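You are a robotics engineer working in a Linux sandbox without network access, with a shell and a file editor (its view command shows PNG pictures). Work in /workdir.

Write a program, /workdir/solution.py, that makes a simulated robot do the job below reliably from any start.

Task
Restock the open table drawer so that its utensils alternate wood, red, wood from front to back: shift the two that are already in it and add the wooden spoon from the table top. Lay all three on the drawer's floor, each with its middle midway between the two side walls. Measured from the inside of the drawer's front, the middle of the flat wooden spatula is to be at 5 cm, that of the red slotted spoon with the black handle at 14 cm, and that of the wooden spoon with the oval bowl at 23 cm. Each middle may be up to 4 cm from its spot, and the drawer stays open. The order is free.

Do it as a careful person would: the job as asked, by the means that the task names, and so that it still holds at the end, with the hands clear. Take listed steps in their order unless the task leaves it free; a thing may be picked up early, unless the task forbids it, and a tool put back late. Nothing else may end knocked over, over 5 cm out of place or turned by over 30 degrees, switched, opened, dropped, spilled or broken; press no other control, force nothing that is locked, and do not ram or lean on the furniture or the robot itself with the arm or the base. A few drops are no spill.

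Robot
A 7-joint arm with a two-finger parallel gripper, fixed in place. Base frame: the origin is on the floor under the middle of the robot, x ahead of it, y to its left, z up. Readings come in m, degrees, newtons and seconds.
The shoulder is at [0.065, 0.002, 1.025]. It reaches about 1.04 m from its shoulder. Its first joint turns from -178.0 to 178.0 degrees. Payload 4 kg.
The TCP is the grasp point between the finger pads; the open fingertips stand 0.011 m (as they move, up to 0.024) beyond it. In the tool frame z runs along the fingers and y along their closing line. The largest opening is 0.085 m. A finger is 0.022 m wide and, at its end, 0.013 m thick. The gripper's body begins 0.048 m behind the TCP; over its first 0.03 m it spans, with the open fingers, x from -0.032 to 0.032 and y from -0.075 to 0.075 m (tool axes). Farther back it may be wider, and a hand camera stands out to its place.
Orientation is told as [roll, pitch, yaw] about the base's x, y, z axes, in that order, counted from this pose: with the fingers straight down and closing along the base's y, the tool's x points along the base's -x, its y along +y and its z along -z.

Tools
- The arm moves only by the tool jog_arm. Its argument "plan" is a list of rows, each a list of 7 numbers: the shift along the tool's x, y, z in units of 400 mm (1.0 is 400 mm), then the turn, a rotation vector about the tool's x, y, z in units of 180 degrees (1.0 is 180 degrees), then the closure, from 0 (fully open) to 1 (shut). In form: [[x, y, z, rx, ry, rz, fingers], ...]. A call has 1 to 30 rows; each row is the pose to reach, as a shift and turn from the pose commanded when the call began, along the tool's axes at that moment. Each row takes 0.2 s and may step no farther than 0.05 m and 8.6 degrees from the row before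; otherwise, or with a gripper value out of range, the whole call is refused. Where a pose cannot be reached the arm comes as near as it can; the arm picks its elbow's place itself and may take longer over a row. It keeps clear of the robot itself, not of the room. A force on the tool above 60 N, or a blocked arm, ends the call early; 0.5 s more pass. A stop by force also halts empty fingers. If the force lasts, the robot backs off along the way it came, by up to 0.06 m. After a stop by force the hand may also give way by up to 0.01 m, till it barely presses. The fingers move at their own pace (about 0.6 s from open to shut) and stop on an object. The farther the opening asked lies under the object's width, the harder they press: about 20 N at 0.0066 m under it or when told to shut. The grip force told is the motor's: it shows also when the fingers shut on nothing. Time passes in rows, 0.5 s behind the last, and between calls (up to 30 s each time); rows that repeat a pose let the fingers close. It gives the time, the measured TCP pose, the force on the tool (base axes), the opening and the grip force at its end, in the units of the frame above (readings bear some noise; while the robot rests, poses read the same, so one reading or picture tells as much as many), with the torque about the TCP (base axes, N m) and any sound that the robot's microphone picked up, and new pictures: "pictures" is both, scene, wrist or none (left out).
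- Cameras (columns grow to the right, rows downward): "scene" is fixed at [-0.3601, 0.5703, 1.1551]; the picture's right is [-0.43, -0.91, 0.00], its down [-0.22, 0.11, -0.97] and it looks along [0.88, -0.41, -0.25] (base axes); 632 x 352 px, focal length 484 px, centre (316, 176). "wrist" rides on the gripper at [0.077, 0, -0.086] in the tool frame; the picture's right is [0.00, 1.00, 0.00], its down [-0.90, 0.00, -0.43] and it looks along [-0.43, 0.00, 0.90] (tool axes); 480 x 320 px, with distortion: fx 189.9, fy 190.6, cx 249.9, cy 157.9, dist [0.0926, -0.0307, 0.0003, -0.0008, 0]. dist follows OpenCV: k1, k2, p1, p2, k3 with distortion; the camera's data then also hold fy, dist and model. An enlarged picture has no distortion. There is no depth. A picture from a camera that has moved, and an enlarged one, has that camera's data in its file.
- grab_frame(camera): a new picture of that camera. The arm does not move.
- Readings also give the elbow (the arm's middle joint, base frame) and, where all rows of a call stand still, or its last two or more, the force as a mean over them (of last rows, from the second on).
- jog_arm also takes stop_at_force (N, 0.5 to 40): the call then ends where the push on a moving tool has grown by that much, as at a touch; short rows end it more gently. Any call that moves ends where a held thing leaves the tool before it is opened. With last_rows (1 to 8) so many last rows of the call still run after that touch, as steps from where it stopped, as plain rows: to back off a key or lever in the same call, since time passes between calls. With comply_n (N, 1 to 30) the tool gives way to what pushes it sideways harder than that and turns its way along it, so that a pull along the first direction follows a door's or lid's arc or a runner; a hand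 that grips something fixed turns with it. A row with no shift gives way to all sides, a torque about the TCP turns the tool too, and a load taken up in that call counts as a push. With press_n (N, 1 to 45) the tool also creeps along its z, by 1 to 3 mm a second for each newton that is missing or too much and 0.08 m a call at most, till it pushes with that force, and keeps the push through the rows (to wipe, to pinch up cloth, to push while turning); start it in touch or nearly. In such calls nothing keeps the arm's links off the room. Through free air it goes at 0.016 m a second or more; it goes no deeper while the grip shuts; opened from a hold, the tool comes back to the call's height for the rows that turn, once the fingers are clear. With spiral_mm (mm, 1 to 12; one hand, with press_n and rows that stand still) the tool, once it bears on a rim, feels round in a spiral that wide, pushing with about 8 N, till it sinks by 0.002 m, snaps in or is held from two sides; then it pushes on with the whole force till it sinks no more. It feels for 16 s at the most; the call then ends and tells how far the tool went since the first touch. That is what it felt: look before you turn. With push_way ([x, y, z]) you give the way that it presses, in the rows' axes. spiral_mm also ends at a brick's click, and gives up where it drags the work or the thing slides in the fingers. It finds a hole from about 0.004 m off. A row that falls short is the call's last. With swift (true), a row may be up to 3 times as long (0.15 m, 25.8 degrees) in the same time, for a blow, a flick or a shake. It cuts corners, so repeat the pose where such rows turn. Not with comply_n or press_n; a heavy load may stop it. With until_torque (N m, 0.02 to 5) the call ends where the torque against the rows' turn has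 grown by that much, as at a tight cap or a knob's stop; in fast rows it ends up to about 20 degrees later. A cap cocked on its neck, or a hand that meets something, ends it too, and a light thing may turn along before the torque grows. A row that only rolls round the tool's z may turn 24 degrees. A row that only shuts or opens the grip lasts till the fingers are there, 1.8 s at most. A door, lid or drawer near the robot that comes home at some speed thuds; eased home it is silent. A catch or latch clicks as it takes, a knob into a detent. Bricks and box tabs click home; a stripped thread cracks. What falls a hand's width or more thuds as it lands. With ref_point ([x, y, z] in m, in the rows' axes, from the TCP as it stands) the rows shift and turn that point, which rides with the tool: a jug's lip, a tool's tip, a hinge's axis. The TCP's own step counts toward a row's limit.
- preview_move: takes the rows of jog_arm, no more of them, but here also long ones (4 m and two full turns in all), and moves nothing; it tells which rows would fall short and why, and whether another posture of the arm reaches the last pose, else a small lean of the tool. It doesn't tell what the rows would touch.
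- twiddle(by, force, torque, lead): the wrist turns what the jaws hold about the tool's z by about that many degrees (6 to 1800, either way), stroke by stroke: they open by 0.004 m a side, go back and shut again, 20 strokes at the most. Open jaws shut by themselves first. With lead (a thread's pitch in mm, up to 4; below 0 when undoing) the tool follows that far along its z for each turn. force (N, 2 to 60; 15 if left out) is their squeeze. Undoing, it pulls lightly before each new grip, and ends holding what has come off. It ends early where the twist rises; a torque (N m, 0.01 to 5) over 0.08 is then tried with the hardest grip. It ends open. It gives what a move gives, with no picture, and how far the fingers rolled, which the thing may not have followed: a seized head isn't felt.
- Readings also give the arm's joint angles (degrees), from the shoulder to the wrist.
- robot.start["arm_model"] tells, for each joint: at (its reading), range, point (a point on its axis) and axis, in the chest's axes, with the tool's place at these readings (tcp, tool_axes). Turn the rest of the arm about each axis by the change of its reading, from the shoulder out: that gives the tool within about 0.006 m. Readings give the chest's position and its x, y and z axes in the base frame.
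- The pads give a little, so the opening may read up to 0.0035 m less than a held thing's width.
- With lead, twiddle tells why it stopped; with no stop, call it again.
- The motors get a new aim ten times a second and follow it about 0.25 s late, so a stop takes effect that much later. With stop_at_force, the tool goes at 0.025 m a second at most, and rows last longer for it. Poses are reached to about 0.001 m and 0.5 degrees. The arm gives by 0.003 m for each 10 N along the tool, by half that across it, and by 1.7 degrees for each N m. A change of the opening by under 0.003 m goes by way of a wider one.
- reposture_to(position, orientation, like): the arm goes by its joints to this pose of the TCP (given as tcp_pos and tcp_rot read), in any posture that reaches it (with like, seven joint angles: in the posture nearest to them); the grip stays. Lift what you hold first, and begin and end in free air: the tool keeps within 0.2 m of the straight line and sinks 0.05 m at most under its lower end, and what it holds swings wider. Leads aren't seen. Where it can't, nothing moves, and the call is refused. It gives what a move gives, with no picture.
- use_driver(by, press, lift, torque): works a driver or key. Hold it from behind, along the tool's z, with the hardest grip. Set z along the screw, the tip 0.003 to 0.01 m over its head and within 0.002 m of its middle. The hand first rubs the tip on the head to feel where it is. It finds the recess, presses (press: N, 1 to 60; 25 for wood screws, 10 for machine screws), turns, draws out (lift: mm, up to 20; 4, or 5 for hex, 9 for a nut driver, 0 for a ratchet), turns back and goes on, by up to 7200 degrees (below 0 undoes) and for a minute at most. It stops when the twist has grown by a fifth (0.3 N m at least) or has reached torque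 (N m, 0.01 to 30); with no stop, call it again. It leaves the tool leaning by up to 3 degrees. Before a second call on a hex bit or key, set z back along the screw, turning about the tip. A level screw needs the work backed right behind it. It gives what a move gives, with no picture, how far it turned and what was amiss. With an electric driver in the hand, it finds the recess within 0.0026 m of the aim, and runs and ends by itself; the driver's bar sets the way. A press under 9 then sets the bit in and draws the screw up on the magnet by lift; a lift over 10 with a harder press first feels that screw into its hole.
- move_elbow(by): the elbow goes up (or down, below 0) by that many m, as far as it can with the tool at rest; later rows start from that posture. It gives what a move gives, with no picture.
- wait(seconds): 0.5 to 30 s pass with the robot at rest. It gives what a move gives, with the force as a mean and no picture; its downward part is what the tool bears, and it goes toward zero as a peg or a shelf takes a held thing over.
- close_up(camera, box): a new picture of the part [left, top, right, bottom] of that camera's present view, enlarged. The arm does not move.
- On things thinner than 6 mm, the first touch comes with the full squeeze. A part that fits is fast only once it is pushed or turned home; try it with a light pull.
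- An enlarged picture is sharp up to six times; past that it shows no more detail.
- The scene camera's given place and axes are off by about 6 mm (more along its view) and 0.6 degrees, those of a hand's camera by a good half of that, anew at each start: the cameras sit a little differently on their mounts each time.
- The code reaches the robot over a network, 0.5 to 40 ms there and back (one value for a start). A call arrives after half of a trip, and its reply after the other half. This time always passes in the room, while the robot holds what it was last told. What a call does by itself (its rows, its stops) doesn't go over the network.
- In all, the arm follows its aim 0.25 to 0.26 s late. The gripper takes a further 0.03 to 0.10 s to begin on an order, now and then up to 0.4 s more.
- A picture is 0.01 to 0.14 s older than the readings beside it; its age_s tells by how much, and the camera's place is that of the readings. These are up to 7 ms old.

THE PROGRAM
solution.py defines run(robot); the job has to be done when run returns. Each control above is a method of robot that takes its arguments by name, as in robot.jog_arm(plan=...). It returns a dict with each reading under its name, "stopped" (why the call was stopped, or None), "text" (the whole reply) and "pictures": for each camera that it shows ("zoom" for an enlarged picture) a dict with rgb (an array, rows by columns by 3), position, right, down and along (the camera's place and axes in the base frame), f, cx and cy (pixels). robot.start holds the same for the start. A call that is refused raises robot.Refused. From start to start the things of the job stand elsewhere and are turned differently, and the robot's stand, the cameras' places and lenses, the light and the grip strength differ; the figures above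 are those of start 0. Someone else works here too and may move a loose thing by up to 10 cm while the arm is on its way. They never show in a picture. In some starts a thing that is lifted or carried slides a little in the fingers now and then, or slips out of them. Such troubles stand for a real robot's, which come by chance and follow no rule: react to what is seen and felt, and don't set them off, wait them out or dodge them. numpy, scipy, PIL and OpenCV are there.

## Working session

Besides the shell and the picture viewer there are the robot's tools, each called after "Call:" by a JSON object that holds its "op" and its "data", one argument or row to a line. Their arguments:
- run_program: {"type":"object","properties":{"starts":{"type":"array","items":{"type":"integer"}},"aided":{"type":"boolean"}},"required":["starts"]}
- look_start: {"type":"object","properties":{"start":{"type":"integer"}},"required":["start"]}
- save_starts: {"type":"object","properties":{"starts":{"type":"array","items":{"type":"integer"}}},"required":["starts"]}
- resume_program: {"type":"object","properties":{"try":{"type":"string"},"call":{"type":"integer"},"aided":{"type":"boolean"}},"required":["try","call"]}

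Start 0 reads:
time_s: 0.0
tcp_pos: [0.3757, 0.0217, 1.1764]
tcp_rot: [0.0, 0.0, 0.0]
contact_force: [0.8, -0.1, -0.3]
wrist_torque: [0.01, 0.0, 0.0]
grip_width: 0.0851
grip_force: 0.1
joint angles: [109.6, -24.1, 71.8, 83.5, 23.5, 103.3, 146.2]
elbow: [0.126, -0.1521, 1.4105]
chest position: [-0.0, -0.0003, 1.0246]
chest axes: [[1.0, 0.0004, 0.0], [-0.0004, 1.0, 0.0], [0.0, 0.0, 1.0]]
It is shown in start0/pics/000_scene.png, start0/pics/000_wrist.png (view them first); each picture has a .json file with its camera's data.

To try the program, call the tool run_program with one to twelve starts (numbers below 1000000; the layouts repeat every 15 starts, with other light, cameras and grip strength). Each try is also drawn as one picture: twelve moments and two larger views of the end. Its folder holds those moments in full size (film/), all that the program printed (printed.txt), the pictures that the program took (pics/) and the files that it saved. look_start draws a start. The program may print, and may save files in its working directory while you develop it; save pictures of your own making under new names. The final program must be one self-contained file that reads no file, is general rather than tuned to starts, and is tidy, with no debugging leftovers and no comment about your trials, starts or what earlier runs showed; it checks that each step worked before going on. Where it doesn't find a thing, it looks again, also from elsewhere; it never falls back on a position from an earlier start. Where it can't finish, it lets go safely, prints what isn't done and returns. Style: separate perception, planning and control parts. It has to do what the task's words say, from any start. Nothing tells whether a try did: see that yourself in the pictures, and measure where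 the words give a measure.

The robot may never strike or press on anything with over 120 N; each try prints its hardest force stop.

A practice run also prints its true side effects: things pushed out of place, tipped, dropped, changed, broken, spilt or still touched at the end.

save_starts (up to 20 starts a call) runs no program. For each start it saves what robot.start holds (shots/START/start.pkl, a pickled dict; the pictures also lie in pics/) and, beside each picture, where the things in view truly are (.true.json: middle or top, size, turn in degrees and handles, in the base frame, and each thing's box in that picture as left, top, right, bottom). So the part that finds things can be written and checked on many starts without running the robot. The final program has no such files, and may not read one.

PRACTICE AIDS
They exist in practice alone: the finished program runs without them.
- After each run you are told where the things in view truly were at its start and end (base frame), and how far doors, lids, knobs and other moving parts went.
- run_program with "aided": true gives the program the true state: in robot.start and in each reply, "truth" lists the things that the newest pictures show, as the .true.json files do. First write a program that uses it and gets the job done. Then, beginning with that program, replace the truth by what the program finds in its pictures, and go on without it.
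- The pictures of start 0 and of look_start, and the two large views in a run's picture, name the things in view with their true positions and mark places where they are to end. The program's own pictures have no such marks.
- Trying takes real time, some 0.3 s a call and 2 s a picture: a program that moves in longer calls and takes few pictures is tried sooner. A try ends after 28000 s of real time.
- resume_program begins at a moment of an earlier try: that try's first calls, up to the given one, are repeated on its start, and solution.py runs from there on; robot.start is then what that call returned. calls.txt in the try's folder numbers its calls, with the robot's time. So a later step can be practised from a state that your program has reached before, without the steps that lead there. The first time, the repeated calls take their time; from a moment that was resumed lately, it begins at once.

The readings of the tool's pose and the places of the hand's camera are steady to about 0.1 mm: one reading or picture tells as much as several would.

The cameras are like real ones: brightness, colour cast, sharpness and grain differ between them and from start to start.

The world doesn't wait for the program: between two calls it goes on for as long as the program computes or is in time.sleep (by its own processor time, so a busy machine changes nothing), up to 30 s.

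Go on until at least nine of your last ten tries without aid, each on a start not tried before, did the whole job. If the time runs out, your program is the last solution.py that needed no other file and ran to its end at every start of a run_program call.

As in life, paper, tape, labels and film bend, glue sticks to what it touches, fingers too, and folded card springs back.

```bash
cd /workdir; ls -laR . | head -50; cat start0/pics/*.json; nproc; free -g; python3 -V; pip list 2>/dev/null
```

```text
.:
total 16
drwxr-xr-x  4 agent agent 4096 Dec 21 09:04 .
drwxr-xr-x 22 root  root  4096 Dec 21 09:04 ..
drwxr-xr-x  2 agent agent 4096 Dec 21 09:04 pics
drwxr-xr-x  3 agent agent 4096 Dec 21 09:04 start0

./pics:
total 8
drwxr-xr-x 2 agent agent 4096 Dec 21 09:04 .
drwxr-xr-x 4 agent agent 4096 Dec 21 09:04 ..

./start0:
total 12
drwxr-xr-x 3 agent agent 4096 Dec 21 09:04 .
drwxr-xr-x 4 agent agent 4096 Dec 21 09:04 ..
drwxr-xr-x 2 agent agent 4096 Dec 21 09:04 pics

./start0/pics:
total 564
drwxr-xr-x 2 agent agent   4096 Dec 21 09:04 .
drwxr-xr-x 3 agent agent   4096 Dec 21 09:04 ..
-rw-r--r-- 1 agent agent    199 Jan  1  1970 000_scene.json
-rw-r--r-- 1 agent agent 345927 Jan  1  1970 000_scene.png
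-rw-r--r-- 1 agent agent    271 Jan  1  1970 000_wrist.json
-rw-r--r-- 1 agent agent 212537 Jan  1  1970 000_wrist.png
{"position": [-0.3601, 0.5703, 1.1551], "right": [-0.4254, -0.905, 0.0], "down": [-0.2241, 0.1054, -0.9688], "along": [0.8768, -0.4122, -0.2477], "f": 483.6, "cx": 316.0, "cy": 176.0, "age_s": 0.098}{"position": [0.2988, 0.0223, 1.2628], "right": [-0.0008, 1.0, -0.0007], "down": [0.903, 0.001, 0.4296], "along": [0.4296, -0.0004, -0.903], "f": 189.9, "cx": 249.9, "cy": 157.9, "fy": 190.6, "dist": [0.0926, -0.0307, 0.0003, -0.0008, 0], "model": "radial", "age_s": 0.1}2
               total        used        free      shared  buff/cache   available
Mem:               3           0           3           0           0           3
Swap:              0           0           0
Python 3.13.15
```

View /workdir/start0/pics/000_scene.png

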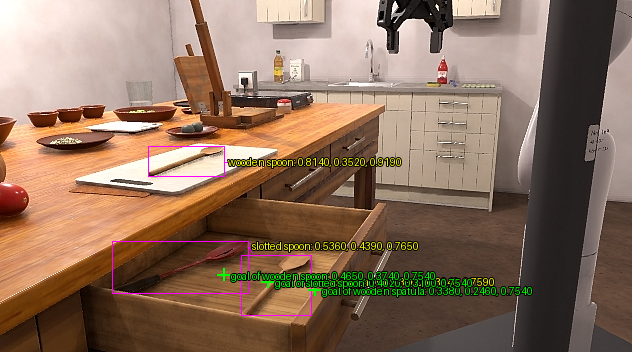

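View /workdir/start0/pics/000_wrist.png

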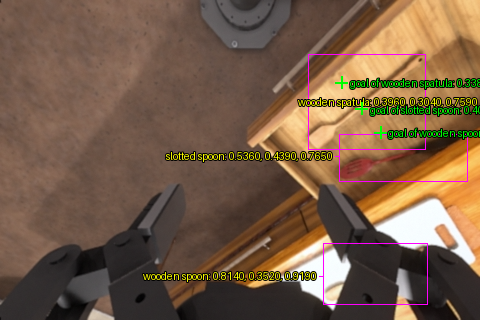

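Call:
{"op": "save_starts", "data": {
  "starts": [0,1,2,3,4,5,6,7,8,9,10,11,12,13,14]
}}

```text
shots/0: start.pkl, pics/000_scene.true.json, pics/000_wrist.true.json
shots/1: start.pkl, pics/000_scene.true.json, pics/000_wrist.true.json
shots/2: start.pkl, pics/000_scene.true.json, pics/000_wrist.true.json
shots/3: start.pkl, pics/000_scene.true.json, pics/000_wrist.true.json
shots/4: start.pkl, pics/000_scene.true.json, pics/000_wrist.true.json
shots/5: start.pkl, pics/000_scene.true.json, pics/000_wrist.true.json
shots/6: start.pkl, pics/000_scene.true.json, pics/000_wrist.true.json
shots/7: start.pkl, pics/000_scene.true.json, pics/000_wrist.true.json
shots/8: start.pkl, pics/000_scene.true.json, pics/000_wrist.true.json
shots/9: start.pkl, pics/000_scene.true.json, pics/000_wrist.true.json
shots/10: start.pkl, pics/000_scene.true.json, pics/000_wrist.true.json
shots/11: start.pkl, pics/000_scene.true.json, pics/000_wrist.true.json
shots/12: start.pkl, pics/000_scene.true.json, pics/000_wrist.true.json
shots/13: start.pkl, pics/000_scene.true.json, pics/000_wrist.true.json
shots/14: start.pkl, pics/000_scene.true.json, pics/000_wrist.true.json
```

```bash
cd /workdir; ls -R shots | head -40; cat shots/0/pics/*.true.json; python3 -c "
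import pickle,numpy as np,cv2,scipy,PIL
print(cv2.__version__,scipy.__version__,np.__version__)
d=pickle.load(open('shots/0/start.pkl','rb'))
for k,v in d.items():
    if k!='pictures': print(k,':',v)
for k,v in d['pictures'].items(): print(k,{a:(b if a!='rgb' else b.shape) for a,b in v.items()})
"; python3 -m pip list 2>/dev/null; python3 -c "import torch" ; python3 -c "import sklearn"; python3 -c "import matplotlib"; which gcc g++ cc
```

```text
shots:
0
1
10
11
12
13
14
2
3
4
5
6
7
8
9

shots/0:
pics
start.pkl

shots/0/pics:
000_scene.json
000_scene.png
000_scene.true.json
000_wrist.json
000_wrist.png
000_wrist.true.json

shots/1:
pics
start.pkl

shots/1/pics:
000_scene.json
000_scene.png
000_scene.true.json
000_wrist.json
000_wrist.png
000_wrist.true.json
{"time_s": 0.0, "things": [{"name": "wooden spatula", "centre": [0.396, 0.304, 0.759], "size": [0.297, 0.057, 0.011], "yaw": -45.0, "tilt": 0, "foot_top_z": [0.753, 0.765], "handles": [[0.352, 0.348, 0.759]], "box": [241, 255, 311, 315]}, {"name": "spoon drawer", "top": [0.444, 0.352, 0.754], "size": [0.45, 0.4], "yaw": -45.0}, {"name": "slotted spoon", "centre": [0.536, 0.439, 0.765], "size": [0.324, 0.066, 0.023], "yaw": -70.0, "tilt": 0, "foot_top_z": [0.753, 0.777], "handles": [[0.5, 0.536, 0.762]], "box": [112, 241, 248, 293]}, {"name": "wooden spoon", "centre": [0.814, 0.352, 0.919], "size": [0.299, 0.048, 0.016], "yaw": -45.0, "tilt": 0, "foot_top_z": [0.911, 0.927], "handles": [[0.772, 0.394, 0.917]], "box": [148, 146, 224, 176]}]}{"time_s": 0.0, "things": [{"name": "wooden spatula", "centre": [0.396, 0.304, 0.759], "size": [0.297, 0.057, 0.011], "yaw": -45.0, "tilt": 0, "foot_top_z": [0.753, 0.765], "handles": [[0.352, 0.348, 0.759]], "box": [308, 54, 425, 149]}, {"name": "spoon drawer", "top": [0.444, 0.352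, 0.754], "size": [0.45, 0.4], "yaw": -45.0}, {"name": "slotted spoon", "centre": [0.536, 0.439, 0.765], "size": [0.324, 0.066, 0.023], "yaw": -70.0, "tilt": 0, "foot_top_z": [0.753, 0.777], "handles": [[0.5, 0.536, 0.762]], "box": [339, 134, 467, 181]}, {"name": "wooden spoon", "centre": [0.814, 0.352, 0.919], "size": [0.299, 0.048, 0.016], "yaw": -45.0, "tilt": 0, "foot_top_z": [0.911, 0.927], "handles": [[0.772, 0.394, 0.917]], "box": [323, 243, 427, 304]}]}4.12.0 1.16.1 2.3.5
stopped : None
text : time_s: 0.0
tcp_pos: [0.3757, 0.0217, 1.1764]
tcp_rot: [0.0, 0.0, 0.0]
contact_force: [0.8, -0.1, -0.3]
wrist_torque: [0.01, 0.0, 0.0]
grip_width: 0.0851
grip_force: 0.1
joint angles: [109.6, -24.1, 71.8, 83.5, 23.5, 103.3, 146.2]
elbow: [0.126, -0.1521, 1.4105]
chest position: [-0.0, -0.0003, 1.0246]
chest axes: [[1.0, 0.0004, 0.0], [-0.0004, 1.0, 0.0], [0.0, 0.0, 1.0]]
time_s : 0.0
tcp_pos : [0.3757, 0.0217, 1.1764]
tcp_rot : [0.0, 0.0, 0.0]
contact_force : [0.8, -0.1, -0.3]
wrist_torque : [0.01, 0.0, 0.0]
grip_width : 0.0851
grip_force : 0.1
joint angles : [109.6, -24.1, 71.8, 83.5, 23.5, 103.3, 146.2]
elbow : [0.126, -0.1521, 1.4105]
chest position : [-0.0, -0.0003, 1.0246]
chest axes : [[1.0, 0.0004, 0.0], [-0.0004, 1.0, 0.0], [0.0, 0.0, 1.0]]
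arm_model : {'at': [109.65, -24.12, 71.78, 83.54, 23.51, 103.26, 146.23], 'range': [[-175.0, 175.0], [-126.0, 126.0], [-175.0, 175.0], [2.0, 145.0], [-175.0, 175.0], [-117.0, 117.0], [-175.0, 175.0]], 'point': [[0.06, 0.0, -0.1284], [0.0651, 0.0018, 0.0], [0.1, -0.077, 0.192], [0.1252, -0.1535, 0.3865], [0.29, -0.0361, 0.4368], [0.3756, 0.0213, 0.4611], [0.3756, 0.0215, 0.2937]], 'axis': [[0.0, 0.0, 1.0], [-0.9418, -0.3363, 0.0], [-0.1374, 0.3849, -0.9127], [-0.586, 0.7112, 0.3882], [-0.809, -0.5412, -0.2296], [-0.556, 0.8312, 0.0], [-0.0002, -0.0002, 1.0]], 'slides': [False, False, False, False, False, False, False], 'tcp': [0.3756, 0.0215, 0.1516], 'tool_axes': [[-1.0, -0.0003, -0.0002], [-0.0003, 1.0, 0.0002], [0.0002, 0.0002, -1.0]]}
scene {'position': array([-0.3601,  0.5703,  1.1551]), 'right': array([-0.4254, -0.905 ,  0.    ]), 'down': array([-0.2241,  0.1054, -0.9688]), 'along': array([ 0.8768, -0.4122, -0.2477]), 'f': 483.6, 'cx': 316.0, 'cy': 176.0, 'age_s': 0.098, 'rgb': (352, 632, 3)}
wrist {'position': array([0.2988, 0.0223, 1.2628]), 'right': array([-8.e-04,  1.e+00, -7.e-04]), 'down': array([0.903 , 0.001 , 0.4296]), 'along': array([ 4.296e-01, -4.000e-04, -9.030e-01]), 'f': 189.9, 'cx': 249.9, 'cy': 157.9, 'fy': 190.6, 'dist': array([ 0.0926, -0.0307,  0.0003, -0.0008,  0.    ]), 'model': 'radial', 'age_s': 0.1, 'rgb': (320, 480, 3)}Traceback (most recent call last):
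  File "<string>", line 1, in <module>
    import torch
ModuleNotFoundError: No module named 'torch'
Traceback (most recent call last):
  File "<string>", line 1, in <module>
    import sklearn
ModuleNotFoundError: No module named 'sklearn'
Traceback (most recent call last):
  File "<string>", line 1, in <module>
    import matplotlib
ModuleNotFoundError: No module named 'matplotlib'
which: no gcc in (/usr/local/sbin:/usr/local/bin:/usr/sbin:/usr/bin:/sbin:/bin)
which: no g++ in (/usr/local/sbin:/usr/local/bin:/usr/sbin:/usr/bin:/sbin:/bin)
which: no cc in (/usr/local/sbin:/usr/local/bin:/usr/sbin:/usr/bin:/sbin:/bin)
```

```bash
cd /workdir; mkdir -p dev; cat > dev/mont.py <<'E'
import pickle,numpy as np,cv2,json
S=[];W=[]
for i in range(15):
    d=pickle.load(open(f'shots/{i}/start.pkl','rb'))
    print(i,d['tcp_pos'],d['tcp_rot'],d['joint angles'],d['chest position'])
    for c in ['scene','wrist']:
        p=d['pictures'][c]
        print('   ',c,p['position'],p['along'],p['f'],p['cx'],p['cy'],p.get('dist'),p['rgb'].shape)
    T={}
    for c in ['scene','wrist']:
        for t in json.load(open(f'shots/{i}/pics/000_{c}.true.json'))['things']: T[t['name']]=t
    for t in T.values(): print('      ',{k:v for k,v in t.items() if k not in('box',)})
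    s=d['pictures']['scene']['rgb'].copy(); w=d['pictures']['wrist']['rgb'].copy()
    cv2.putText(s,str(i),(5,25),0,.8,(0,255,0),2);cv2.putText(w,str(i),(5,25),0,.8,(0,255,0),2)
    S.append(s);W.append(w)
S.append(S[0]*0);W.append(W[0]*0)
for k in range(2):
    cv2.imwrite(f'dev/ms{k}.png',np.vstack([np.hstack(S[k*8+r*2:k*8+r*2+2]) for r in range(4)])[...,::-1])
cv2.imwrite(f'dev/mw.png',np.vstack([np.hstack(W[r*4:r*4+4]) for r in range(4)])[...,::-1])
E
python3 dev/mont.py
```

```text
0 [0.3757, 0.0217, 1.1764] [0.0, 0.0, 0.0] [109.6, -24.1, 71.8, 83.5, 23.5, 103.3, 146.2] [-0.0, -0.0003, 1.0246]
    scene [-0.3601  0.5703  1.1551] [ 0.8768 -0.4122 -0.2477] 483.6 316.0 176.0 None (352, 632, 3)
    wrist [0.2988 0.0223 1.2628] [ 4.296e-01 -4.000e-04 -9.030e-01] 189.9 249.9 157.9 [ 0.0926 -0.0307  0.0003 -0.0008  0.    ] (320, 480, 3)
       {'name': 'wooden spatula', 'centre': [0.396, 0.304, 0.759], 'size': [0.297, 0.057, 0.011], 'yaw': -45.0, 'tilt': 0, 'foot_top_z': [0.753, 0.765], 'handles': [[0.352, 0.348, 0.759]]}
       {'name': 'spoon drawer', 'top': [0.444, 0.352, 0.754], 'size': [0.45, 0.4], 'yaw': -45.0}
       {'name': 'slotted spoon', 'centre': [0.536, 0.439, 0.765], 'size': [0.324, 0.066, 0.023], 'yaw': -70.0, 'tilt': 0, 'foot_top_z': [0.753, 0.777], 'handles': [[0.5, 0.536, 0.762]]}
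       {'name': 'wooden spoon', 'centre': [0.814, 0.352, 0.919], 'size': [0.299, 0.048, 0.016], 'yaw': -45.0, 'tilt': 0, 'foot_top_z': [0.911, 0.927], 'handles': [[0.772, 0.394, 0.917]]}
1 [0.2903, 0.2394, 1.1381] [0.0, 0.0, 0.0] [45.8, 2.4, -0.1, 87.1, 0.0, 90.4, 134.2] [0.0001, 0.0001, 1.0248]
    scene [1.1388 0.7346 1.2045] [-0.6468 -0.6583 -0.385 ] 420.2 316.0 176.0 None (352, 632, 3)
    wrist [0.2128 0.239  1.2244] [ 4.307e-01 -2.000e-04 -9.025e-01] 189.9 249.9 157.9 [ 0.0926 -0.0307  0.0003 -0.0008  0.    ] (320, 480, 3)
       {'name': 'wooden spatula', 'centre': [0.587, 0.241, 0.759], 'size': [0.297, 0.057, 0.011], 'yaw': -135.0, 'tilt': 0, 'foot_top_z': [0.753, 0.765], 'handles': [[0.63, 0.284, 0.759]]}
       {'name': 'spoon drawer', 'top': [0.635, 0.192, 0.754], 'size': [0.45, 0.4], 'yaw': -135.0}
       {'name': 'slotted spoon', 'centre': [0.682, 0.143, 0.765], 'size': [0.324, 0.066, 0.023], 'yaw': -143.0, 'tilt': 0, 'foot_top_z': [0.753, 0.777], 'handles': [[0.765, 0.205, 0.762]]}
       {'name': 'wooden spoon', 'centre': [0.634, -0.178, 0.919], 'size': [0.299, 0.048, 0.016], 'yaw': -135.0, 'tilt': 0, 'foot_top_z': [0.911, 0.927], 'handles': [[0.677, -0.136, 0.917]]}
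2 [0.3757, -0.0281, 1.1837] [0.0, -0.1, 0.0] [107.2, -30.6, 66.8, 82.0, 29.6, 108.5, 146.5] [0.0002, 0.0, 1.0249]
    scene [-0.0642  0.8185  1.3257] [ 0.5743 -0.7123 -0.4035] 483.6 316.0 176.0 None (352, 632, 3)
    wrist [ 0.2982 -0.0286  1.2696] [ 4.305e-01 -7.000e-04 -9.026e-01] 189.9 249.9 157.9 [ 0.0926 -0.0307  0.0003 -0.0008  0.    ] (320, 480, 3)
       {'name': 'wooden spatula', 'centre': [0.445, 0.311, 0.759], 'size': [0.297, 0.057, 0.011], 'yaw': -135.0, 'tilt': 0, 'foot_top_z': [0.753, 0.765], 'handles': [[0.489, 0.355, 0.759]]}
       {'name': 'spoon drawer', 'top': [0.494, 0.263, 0.754], 'size': [0.45, 0.4], 'yaw': -135.0}
       {'name': 'slotted spoon', 'centre': [0.567, 0.194, 0.765], 'size': [0.324, 0.066, 0.023], 'yaw': 14.0, 'tilt': 0, 'foot_top_z': [0.753, 0.777], 'handles': [[0.466, 0.169, 0.762]]}
       {'name': 'wooden spoon', 'centre': [0.493, -0.107, 0.919], 'size': [0.299, 0.048, 0.016], 'yaw': -135.0, 'tilt': 0, 'foot_top_z': [0.911, 0.927], 'handles': [[0.535, -0.065, 0.917]]}
       {'name': 'worn chopping board', 'centre': [0.493, -0.107, 0.906], 'size': [0.45, 0.27, 0.009], 'yaw': -138.0, 'tilt': 0, 'foot_top_z': [0.902, 0.911]}
       {'name': 'non-slip mat', 'centre': [0.598, -0.049, 0.901], 'size': [0.29, 0.175, 0.002], 'yaw': -130.0, 'tilt': 0, 'foot_top_z': [0.9, 0.902]}
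3 [0.0007, 0.3761, 1.1742] [0.1, 0.0, 0.0] [101.3, 9.4, 3.2, 72.6, -0.5, 98.0, 81.8] [-0.0, -0.0, 1.0249]
    scene [ 0.4194 -0.4138  1.342 ] [-0.0135  0.9065 -0.422 ] 483.6 316.0 176.0 None (352, 632, 3)
    wrist [-0.0771  0.3757  1.2604] [ 0.4303  0.0014 -0.9027] 189.9 249.9 157.9 [ 0.0926 -0.0307  0.0003 -0.0008  0.    ] (320, 480, 3)
       {'name': 'wooden spatula', 'centre': [0.395, 0.535, 0.759], 'size': [0.297, 0.057, 0.011], 'yaw': -90.0, 'tilt': 0, 'foot_top_z': [0.753, 0.765], 'handles': [[0.395, 0.596, 0.759]]}
       {'name': 'spoon drawer', 'top': [0.463, 0.535, 0.754], 'size': [0.45, 0.4], 'yaw': -90.0}
       {'name': 'slotted spoon', 'centre': [0.55, 0.551, 0.765], 'size': [0.324, 0.066, 0.023], 'yaw': -105.0, 'tilt': 0, 'foot_top_z': [0.753, 0.777], 'handles': [[0.577, 0.651, 0.762]]}
       {'name': 'wooden spoon', 'centre': [0.724, 0.273, 0.919], 'size': [0.299, 0.048, 0.016], 'yaw': -90.0, 'tilt': 0, 'foot_top_z': [0.911, 0.927], 'handles': [[0.724, 0.332, 0.917]]}
4 [0.1125, -0.359, 1.1705] [0.0, 0.0, 0.0] [-61.1, 6.8, 24.7, 76.9, -2.8, 97.0, -94.7] [-0.0, -0.0001, 1.0246]
    scene [1.264  0.1546 1.2635] [-0.8003 -0.455  -0.3905] 416.6 316.0 176.0 None (352, 632, 3)
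    wrist [ 0.0351 -0.3583  1.2569] [ 4.295e-01  4.000e-04 -9.031e-01] 189.9 249.9 157.9 [ 0.0926 -0.0307  0.0003 -0.0008  0.    ] (320, 480, 3)
       {'name': 'wooden spatula', 'centre': [0.685, -0.245, 0.759], 'size': [0.297, 0.057, 0.011], 'yaw': -180.0, 'tilt': 0, 'foot_top_z': [0.753, 0.765], 'handles': [[0.746, -0.245, 0.759]]}
       {'name': 'spoon drawer', 'top': [0.685, -0.313, 0.754], 'size': [0.45, 0.4], 'yaw': -180.0}
       {'name': 'slotted spoon', 'centre': [0.672, -0.378, 0.765], 'size': [0.324, 0.066, 0.023], 'yaw': -166.0, 'tilt': 0, 'foot_top_z': [0.753, 0.777], 'handles': [[0.773, -0.352, 0.762]]}
       {'name': 'wooden spoon', 'centre': [0.423, -0.574, 0.919], 'size': [0.299, 0.048, 0.016], 'yaw': 180.0, 'tilt': 0, 'foot_top_z': [0.911, 0.927], 'handles': [[0.482, -0.574, 0.917]]}
       {'name': 'third table drawer', 'centre': [0.11, -0.584, 0.782], 'handles': [[0.11, -0.384, 0.81]], 'moves': 'slides', 'axis': [0.0, 1.0, 0.0], 'now': 0.0, 'shut_open': [0.0, 0.33]}
5 [0.3738, 0.0452, 1.1386] [0.0, 0.0, -0.1] [111.6, -24.0, 72.8, 90.8, 23.1, 96.1, 142.3] [-0.0001, 0.0001, 1.0247]
    scene [-0.0068  1.1357  1.3051] [ 0.3416 -0.836  -0.4293] 456.5 316.0 176.0 None (352, 632, 3)
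    wrist [0.2965 0.0454 1.2247] [ 4.310e-01 -6.000e-04 -9.024e-01] 189.9 249.9 157.9 [ 0.0926 -0.0307  0.0003 -0.0008  0.    ] (320, 480, 3)
       {'name': 'wooden spatula', 'centre': [0.293, 0.545, 0.759], 'size': [0.297, 0.057, 0.011], 'yaw': -72.0, 'tilt': 0, 'foot_top_z': [0.753, 0.765], 'handles': [[0.274, 0.603, 0.759]]}
       {'name': 'spoon drawer', 'top': [0.363, 0.535, 0.754], 'size': [0.45, 0.4], 'yaw': -90.0}
       {'name': 'slotted spoon', 'centre': [0.465, 0.516, 0.765], 'size': [0.324, 0.066, 0.023], 'yaw': -76.0, 'tilt': 0, 'foot_top_z': [0.753, 0.777], 'handles': [[0.44, 0.617, 0.762]]}
       {'name': 'wooden spoon', 'centre': [0.624, 0.273, 0.919], 'size': [0.299, 0.048, 0.016], 'yaw': -90.0, 'tilt': 0, 'foot_top_z': [0.911, 0.927], 'handles': [[0.624, 0.332, 0.917]]}
       {'name': 'worn chopping board', 'centre': [0.624, 0.273, 0.906], 'size': [0.45, 0.27, 0.009], 'yaw': -93.0, 'tilt': 0, 'foot_top_z': [0.902, 0.911]}
       {'name': 'third table drawer', 'centre': [0.634, -0.04, 0.782], 'handles': [[0.434, -0.04, 0.81]], 'moves': 'slides', 'axis': [-1.0, 0.0, 0.0], 'now': 0.0, 'shut_open': [0.0, 0.33]}
6 [-0.1147, 0.3583, 1.0827] [0.0, 0.0, 0.0] [73.5, 21.6, -61.4, 84.7, 18.9, 84.9, 45.1] [0.0, -0.0001, 1.0249]
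    scene [0.1073 1.6528 1.3784] [ 0.0999 -0.8921 -0.4407] 483.6 316.0 176.0 None (352, 632, 3)
    wrist [-0.1908  0.3585  1.1689] [ 0.4305 -0.0011 -0.9026] 189.9 249.9 157.9 [ 0.0926 -0.0307  0.0003 -0.0008  0.    ] (320, 480, 3)
       {'name': 'wooden spatula', 'centre': [0.195, 0.585, 0.759], 'size': [0.297, 0.057, 0.011], 'yaw': -90.0, 'tilt': 0, 'foot_top_z': [0.753, 0.765], 'handles': [[0.195, 0.646, 0.759]]}
       {'name': 'spoon drawer', 'top': [0.263, 0.585, 0.754], 'size': [0.45, 0.4], 'yaw': -90.0}
       {'name': 'slotted spoon', 'centre': [0.359, 0.597, 0.765], 'size': [0.324, 0.066, 0.023], 'yaw': 93.0, 'tilt': 0, 'foot_top_z': [0.753, 0.777], 'handles': [[0.365, 0.493, 0.762]]}
       {'name': 'wooden spoon', 'centre': [0.524, 0.323, 0.919], 'size': [0.299, 0.048, 0.016], 'yaw': -90.0, 'tilt': 0, 'foot_top_z': [0.911, 0.927], 'handles': [[0.525, 0.382, 0.917]]}
7 [0.3725, 0.0547, 1.1929] [0.0, -0.1, 0.0] [117.8, -24.6, 71.7, 80.0, 24.3, 106.6, 139.5] [0.0001, -0.0, 1.0247]
    scene [1.1886 0.7404 1.1011] [-0.7548 -0.6158 -0.226 ] 436.1 316.0 176.0 None (352, 632, 3)
    wrist [0.296  0.0541 1.2792] [ 0.4308  0.0012 -0.9025] 189.9 249.9 157.9 [ 0.0926 -0.0307  0.0003 -0.0008  0.    ] (320, 480, 3)
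       {'name': 'wooden spatula', 'centre': [0.551, 0.276, 0.759], 'size': [0.297, 0.057, 0.011], 'yaw': -135.0, 'tilt': 0, 'foot_top_z': [0.753, 0.765], 'handles': [[0.595, 0.319, 0.759]]}
       {'name': 'spoon drawer', 'top': [0.6, 0.228, 0.754], 'size': [0.45, 0.4], 'yaw': -135.0}
       {'name': 'slotted spoon', 'centre': [0.602, 0.178, 0.765], 'size': [0.324, 0.066, 0.023], 'yaw': -145.0, 'tilt': 0, 'foot_top_z': [0.753, 0.777], 'handles': [[0.687, 0.238, 0.762]]}
       {'name': 'wooden spoon', 'centre': [0.599, -0.142, 0.919], 'size': [0.299, 0.048, 0.016], 'yaw': -135.0, 'tilt': 0, 'foot_top_z': [0.911, 0.927], 'handles': [[0.641, -0.1, 0.917]]}
       {'name': 'worn chopping board', 'centre': [0.599, -0.142, 0.906], 'size': [0.45, 0.27, 0.009], 'yaw': -138.0, 'tilt': 0, 'foot_top_z': [0.902, 0.911]}
8 [0.2759, 0.2551, 1.1845] [0.0, 0.0, 0.1] [51.6, 3.2, 2.3, 77.9, -0.1, 99.0, 130.7] [-0.0, 0.0, 1.025]
    scene [0.8724 0.9479 1.31  ] [-0.3798 -0.7798 -0.4976] 355.2 316.0 176.0 None (352, 632, 3)
    wrist [0.1996 0.2543 1.2706] [ 4.306e-01  1.000e-04 -9.026e-01] 189.9 249.9 157.9 [ 0.0926 -0.0307  0.0003 -0.0008  0.    ] (320, 480, 3)
       {'name': 'wooden spatula', 'centre': [0.587, 0.311, 0.759], 'size': [0.297, 0.057, 0.011], 'yaw': -135.0, 'tilt': 0, 'foot_top_z': [0.753, 0.765], 'handles': [[0.63, 0.355, 0.759]]}
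       {'name': 'spoon drawer', 'top': [0.635, 0.263, 0.754], 'size': [0.45, 0.4], 'yaw': -135.0}
       {'name': 'slotted spoon', 'centre': [0.713, 0.207, 0.765], 'size': [0.324, 0.066, 0.023], 'yaw': -145.0, 'tilt': 0, 'foot_top_z': [0.753, 0.777], 'handles': [[0.798, 0.266, 0.762]]}
       {'name': 'wooden spoon', 'centre': [0.634, -0.107, 0.919], 'size': [0.299, 0.048, 0.016], 'yaw': -135.0, 'tilt': 0, 'foot_top_z': [0.911, 0.927], 'handles': [[0.677, -0.065, 0.917]]}
9 [0.3444, 0.1512, 1.1318] [0.0, 0.0, 0.0] [22.1, 1.2, -5.8, 89.5, 0.1, 89.2, 152.0] [0.0, -0.0001, 1.0248]
    scene [0.1888 1.1845 1.1155] [ 0.2092 -0.9236 -0.3212] 483.6 316.0 176.0 None (352, 632, 3)
    wrist [0.2678 0.152  1.218 ] [ 4.318e-01 -8.000e-04 -9.020e-01] 189.9 249.9 157.9 [ 0.0926 -0.0307  0.0003 -0.0008  0.    ] (320, 480, 3)
       {'name': 'wooden spatula', 'centre': [0.395, 0.435, 0.759], 'size': [0.297, 0.057, 0.011], 'yaw': -90.0, 'tilt': 0, 'foot_top_z': [0.753, 0.765], 'handles': [[0.395, 0.496, 0.759]]}
       {'name': 'spoon drawer', 'top': [0.463, 0.435, 0.754], 'size': [0.45, 0.4], 'yaw': -90.0}
       {'name': 'slotted spoon', 'centre': [0.57, 0.458, 0.765], 'size': [0.324, 0.066, 0.023], 'yaw': 113.0, 'tilt': 0, 'foot_top_z': [0.753, 0.777], 'handles': [[0.611, 0.362, 0.762]]}
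       {'name': 'wooden spoon', 'centre': [0.724, 0.173, 0.919], 'size': [0.299, 0.048, 0.016], 'yaw': -90.0, 'tilt': 0, 'foot_top_z': [0.911, 0.927], 'handles': [[0.724, 0.232, 0.917]]}
       {'name': 'worn chopping board', 'centre': [0.724, 0.173, 0.906], 'size': [0.45, 0.27, 0.009], 'yaw': -93.0, 'tilt': 0, 'foot_top_z': [0.902, 0.911]}
10 [0.3862, 0.1742, 1.0826] [0.0, 0.0, 0.0] [-1.2, 10.7, -35.4, 90.0, 6.3, 81.3, 145.3] [0.0001, -0.0001, 1.0249]
    scene [0.1384 0.9263 1.1818] [ 0.3412 -0.8878 -0.3089] 483.6 316.0 176.0 None (352, 632, 3)
    wrist [0.3099 0.1746 1.1688] [ 4.293e-01  8.000e-04 -9.031e-01] 189.9 249.9 157.9 [ 0.0926 -0.0307  0.0003 -0.0008  0.    ] (320, 480, 3)
       {'name': 'wooden spatula', 'centre': [0.495, 0.235, 0.759], 'size': [0.297, 0.057, 0.011], 'yaw': -90.0, 'tilt': 0, 'foot_top_z': [0.753, 0.765], 'handles': [[0.495, 0.296, 0.759]]}
       {'name': 'spoon drawer', 'top': [0.563, 0.235, 0.754], 'size': [0.45, 0.4], 'yaw': -90.0}
       {'name': 'slotted spoon', 'centre': [0.646, 0.258, 0.765], 'size': [0.324, 0.066, 0.023], 'yaw': 63.0, 'tilt': 0, 'foot_top_z': [0.753, 0.777], 'handles': [[0.599, 0.165, 0.762]]}
       {'name': 'wooden spoon', 'centre': [0.824, -0.027, 0.919], 'size': [0.299, 0.048, 0.016], 'yaw': -90.0, 'tilt': 0, 'foot_top_z': [0.911, 0.927], 'handles': [[0.824, 0.032, 0.917]]}
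       {'name': 'second table drawer', 'centre': [0.504, 0.235, 0.782], 'handles': [[0.304, 0.235, 0.81]], 'moves': 'slides', 'axis': [-1.0, 0.0, 0.0], 'now': 0.33, 'shut_open': [0.0, 0.33]}
11 [0.3354, 0.1702, 1.1581] [0.0, 0.0, 0.0] [20.4, 1.8, -11.5, 84.2, 0.3, 94.1, 148.1] [0.0, -0.0002, 1.0248]
    scene [1.1328 1.1824 1.2081] [-0.4875 -0.832  -0.2648] 483.6 316.0 176.0 None (352, 632, 3)
    wrist [0.2579 0.1706 1.2443] [ 0.4304  0.0014 -0.9027] 189.9 249.9 157.9 [ 0.0926 -0.0307  0.0003 -0.0008  0.    ] (320, 480, 3)
       {'name': 'wooden spatula', 'centre': [0.587, 0.241, 0.759], 'size': [0.297, 0.057, 0.011], 'yaw': -135.0, 'tilt': 0, 'foot_top_z': [0.753, 0.765], 'handles': [[0.63, 0.284, 0.759]]}
       {'name': 'spoon drawer', 'top': [0.635, 0.192, 0.754], 'size': [0.45, 0.4], 'yaw': -135.0}
       {'name': 'slotted spoon', 'centre': [0.689, 0.151, 0.765], 'size': [0.324, 0.066, 0.023], 'yaw': 23.0, 'tilt': 0, 'foot_top_z': [0.753, 0.777], 'handles': [[0.594, 0.11, 0.762]]}
       {'name': 'wooden spoon', 'centre': [0.634, -0.178, 0.919], 'size': [0.299, 0.048, 0.016], 'yaw': -135.0, 'tilt': 0, 'foot_top_z': [0.911, 0.927], 'handles': [[0.677, -0.136, 0.917]]}
12 [0.1786, 0.3311, 1.171] [0.0, 0.0, 0.0] [71.1, 5.4, 1.2, 77.9, -0.1, 96.8, 110.0] [0.0, 0.0, 1.0248]
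    scene [-0.2242  0.8788  1.2509] [ 0.6967 -0.6289 -0.3451] 483.6 316.0 176.0 None (352, 632, 3)
    wrist [0.1013 0.3304 1.2573] [ 0.4292  0.0011 -0.9032] 189.9 249.9 157.9 [ 0.0926 -0.0307  0.0003 -0.0008  0.    ] (320, 480, 3)
       {'name': 'wooden spatula', 'centre': [0.395, 0.435, 0.759], 'size': [0.297, 0.057, 0.011], 'yaw': -90.0, 'tilt': 0, 'foot_top_z': [0.753, 0.765], 'handles': [[0.395, 0.496, 0.759]]}
       {'name': 'spoon drawer', 'top': [0.463, 0.435, 0.754], 'size': [0.45, 0.4], 'yaw': -90.0}
       {'name': 'slotted spoon', 'centre': [0.54, 0.416, 0.765], 'size': [0.324, 0.066, 0.023], 'yaw': -91.0, 'tilt': 0, 'foot_top_z': [0.753, 0.777], 'handles': [[0.542, 0.52, 0.762]]}
       {'name': 'wooden spoon', 'centre': [0.724, 0.173, 0.919], 'size': [0.299, 0.048, 0.016], 'yaw': -90.0, 'tilt': 0, 'foot_top_z': [0.911, 0.927], 'handles': [[0.724, 0.232, 0.917]]}
13 [0.3348, 0.1712, 1.1585] [0.0, 0.0, -0.1] [20.6, 1.8, -11.6, 84.1, 0.3, 94.1, 147.8] [0.0, -0.0001, 1.0249]
    scene [-0.2777  1.1871  1.3982] [ 0.5605 -0.7459 -0.3598] 483.6 316.0 176.0 None (352, 632, 3)
    wrist [0.2579 0.1717 1.2449] [ 4.309e-01 -9.000e-04 -9.024e-01] 189.9 249.9 157.9 [ 0.0926 -0.0307  0.0003 -0.0008  0.    ] (320, 480, 3)
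       {'name': 'wooden spatula', 'centre': [0.445, 0.385, 0.759], 'size': [0.297, 0.057, 0.011], 'yaw': -90.0, 'tilt': 0, 'foot_top_z': [0.753, 0.765], 'handles': [[0.445, 0.446, 0.759]]}
       {'name': 'spoon drawer', 'top': [0.513, 0.385, 0.754], 'size': [0.45, 0.4], 'yaw': -90.0}
       {'name': 'slotted spoon', 'centre': [0.615, 0.399, 0.765], 'size': [0.324, 0.066, 0.023], 'yaw': -71.0, 'tilt': 0, 'foot_top_z': [0.753, 0.777], 'handles': [[0.581, 0.497, 0.762]]}
       {'name': 'wooden spoon', 'centre': [0.774, 0.123, 0.919], 'size': [0.299, 0.048, 0.016], 'yaw': -90.0, 'tilt': 0, 'foot_top_z': [0.911, 0.927], 'handles': [[0.774, 0.182, 0.917]]}
       {'name': 'second table drawer', 'centre': [0.454, 0.385, 0.782], 'handles': [[0.254, 0.385, 0.81]], 'moves': 'slides', 'axis': [-1.0, 0.0, 0.0], 'now': 0.33, 'shut_open': [0.0, 0.33]}
14 [0.3818, 0.2134, 1.0824] [0.0, 0.0, 0.0] [7.9, 12.8, -32.3, 87.4, 6.8, 81.8, 139.4] [0.0002, 0.0, 1.0248]
    scene [0.122  1.3381 1.0429] [ 0.0898 -0.9683 -0.2331] 483.6 316.0 176.0 None (352, 632, 3)
    wrist [0.3042 0.2137 1.1688] [ 4.295e-01 -5.000e-04 -9.031e-01] 189.9 249.9 157.9 [ 0.0926 -0.0307  0.0003 -0.0008  0.    ] (320, 480, 3)
       {'name': 'wooden spatula', 'centre': [0.145, 0.585, 0.759], 'size': [0.297, 0.057, 0.011], 'yaw': -90.0, 'tilt': 0, 'foot_top_z': [0.753, 0.765], 'handles': [[0.145, 0.646, 0.759]]}
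       {'name': 'spoon drawer', 'top': [0.213, 0.585, 0.754], 'size': [0.45, 0.4], 'yaw': -90.0}
       {'name': 'slotted spoon', 'centre': [0.276, 0.623, 0.765], 'size': [0.324, 0.066, 0.023], 'yaw': 111.0, 'tilt': 0, 'foot_top_z': [0.753, 0.777], 'handles': [[0.313, 0.526, 0.762]]}
       {'name': 'wooden spoon', 'centre': [0.474, 0.323, 0.919], 'size': [0.299, 0.048, 0.016], 'yaw': -90.0, 'tilt': 0, 'foot_top_z': [0.911, 0.927], 'handles': [[0.475, 0.382, 0.917]]}
       {'name': 'worn chopping board', 'centre': [0.474, 0.323, 0.906], 'size': [0.45, 0.27, 0.009], 'yaw': -93.0, 'tilt': 0, 'foot_top_z': [0.902, 0.911]}
       {'name': 'non-slip mat', 'centre': [0.508, 0.438, 0.901], 'size': [0.29, 0.175, 0.002], 'yaw': -85.0, 'tilt': 0, 'foot_top_z': [0.9, 0.902]}
       {'name': 'third table drawer', 'centre': [0.484, 0.01, 0.782], 'handles': [[0.284, 0.01, 0.81]], 'moves': 'slides', 'axis': [-1.0, 0.0, 0.0], 'now': 0.0, 'shut_open': [0.0, 0.33]}
```

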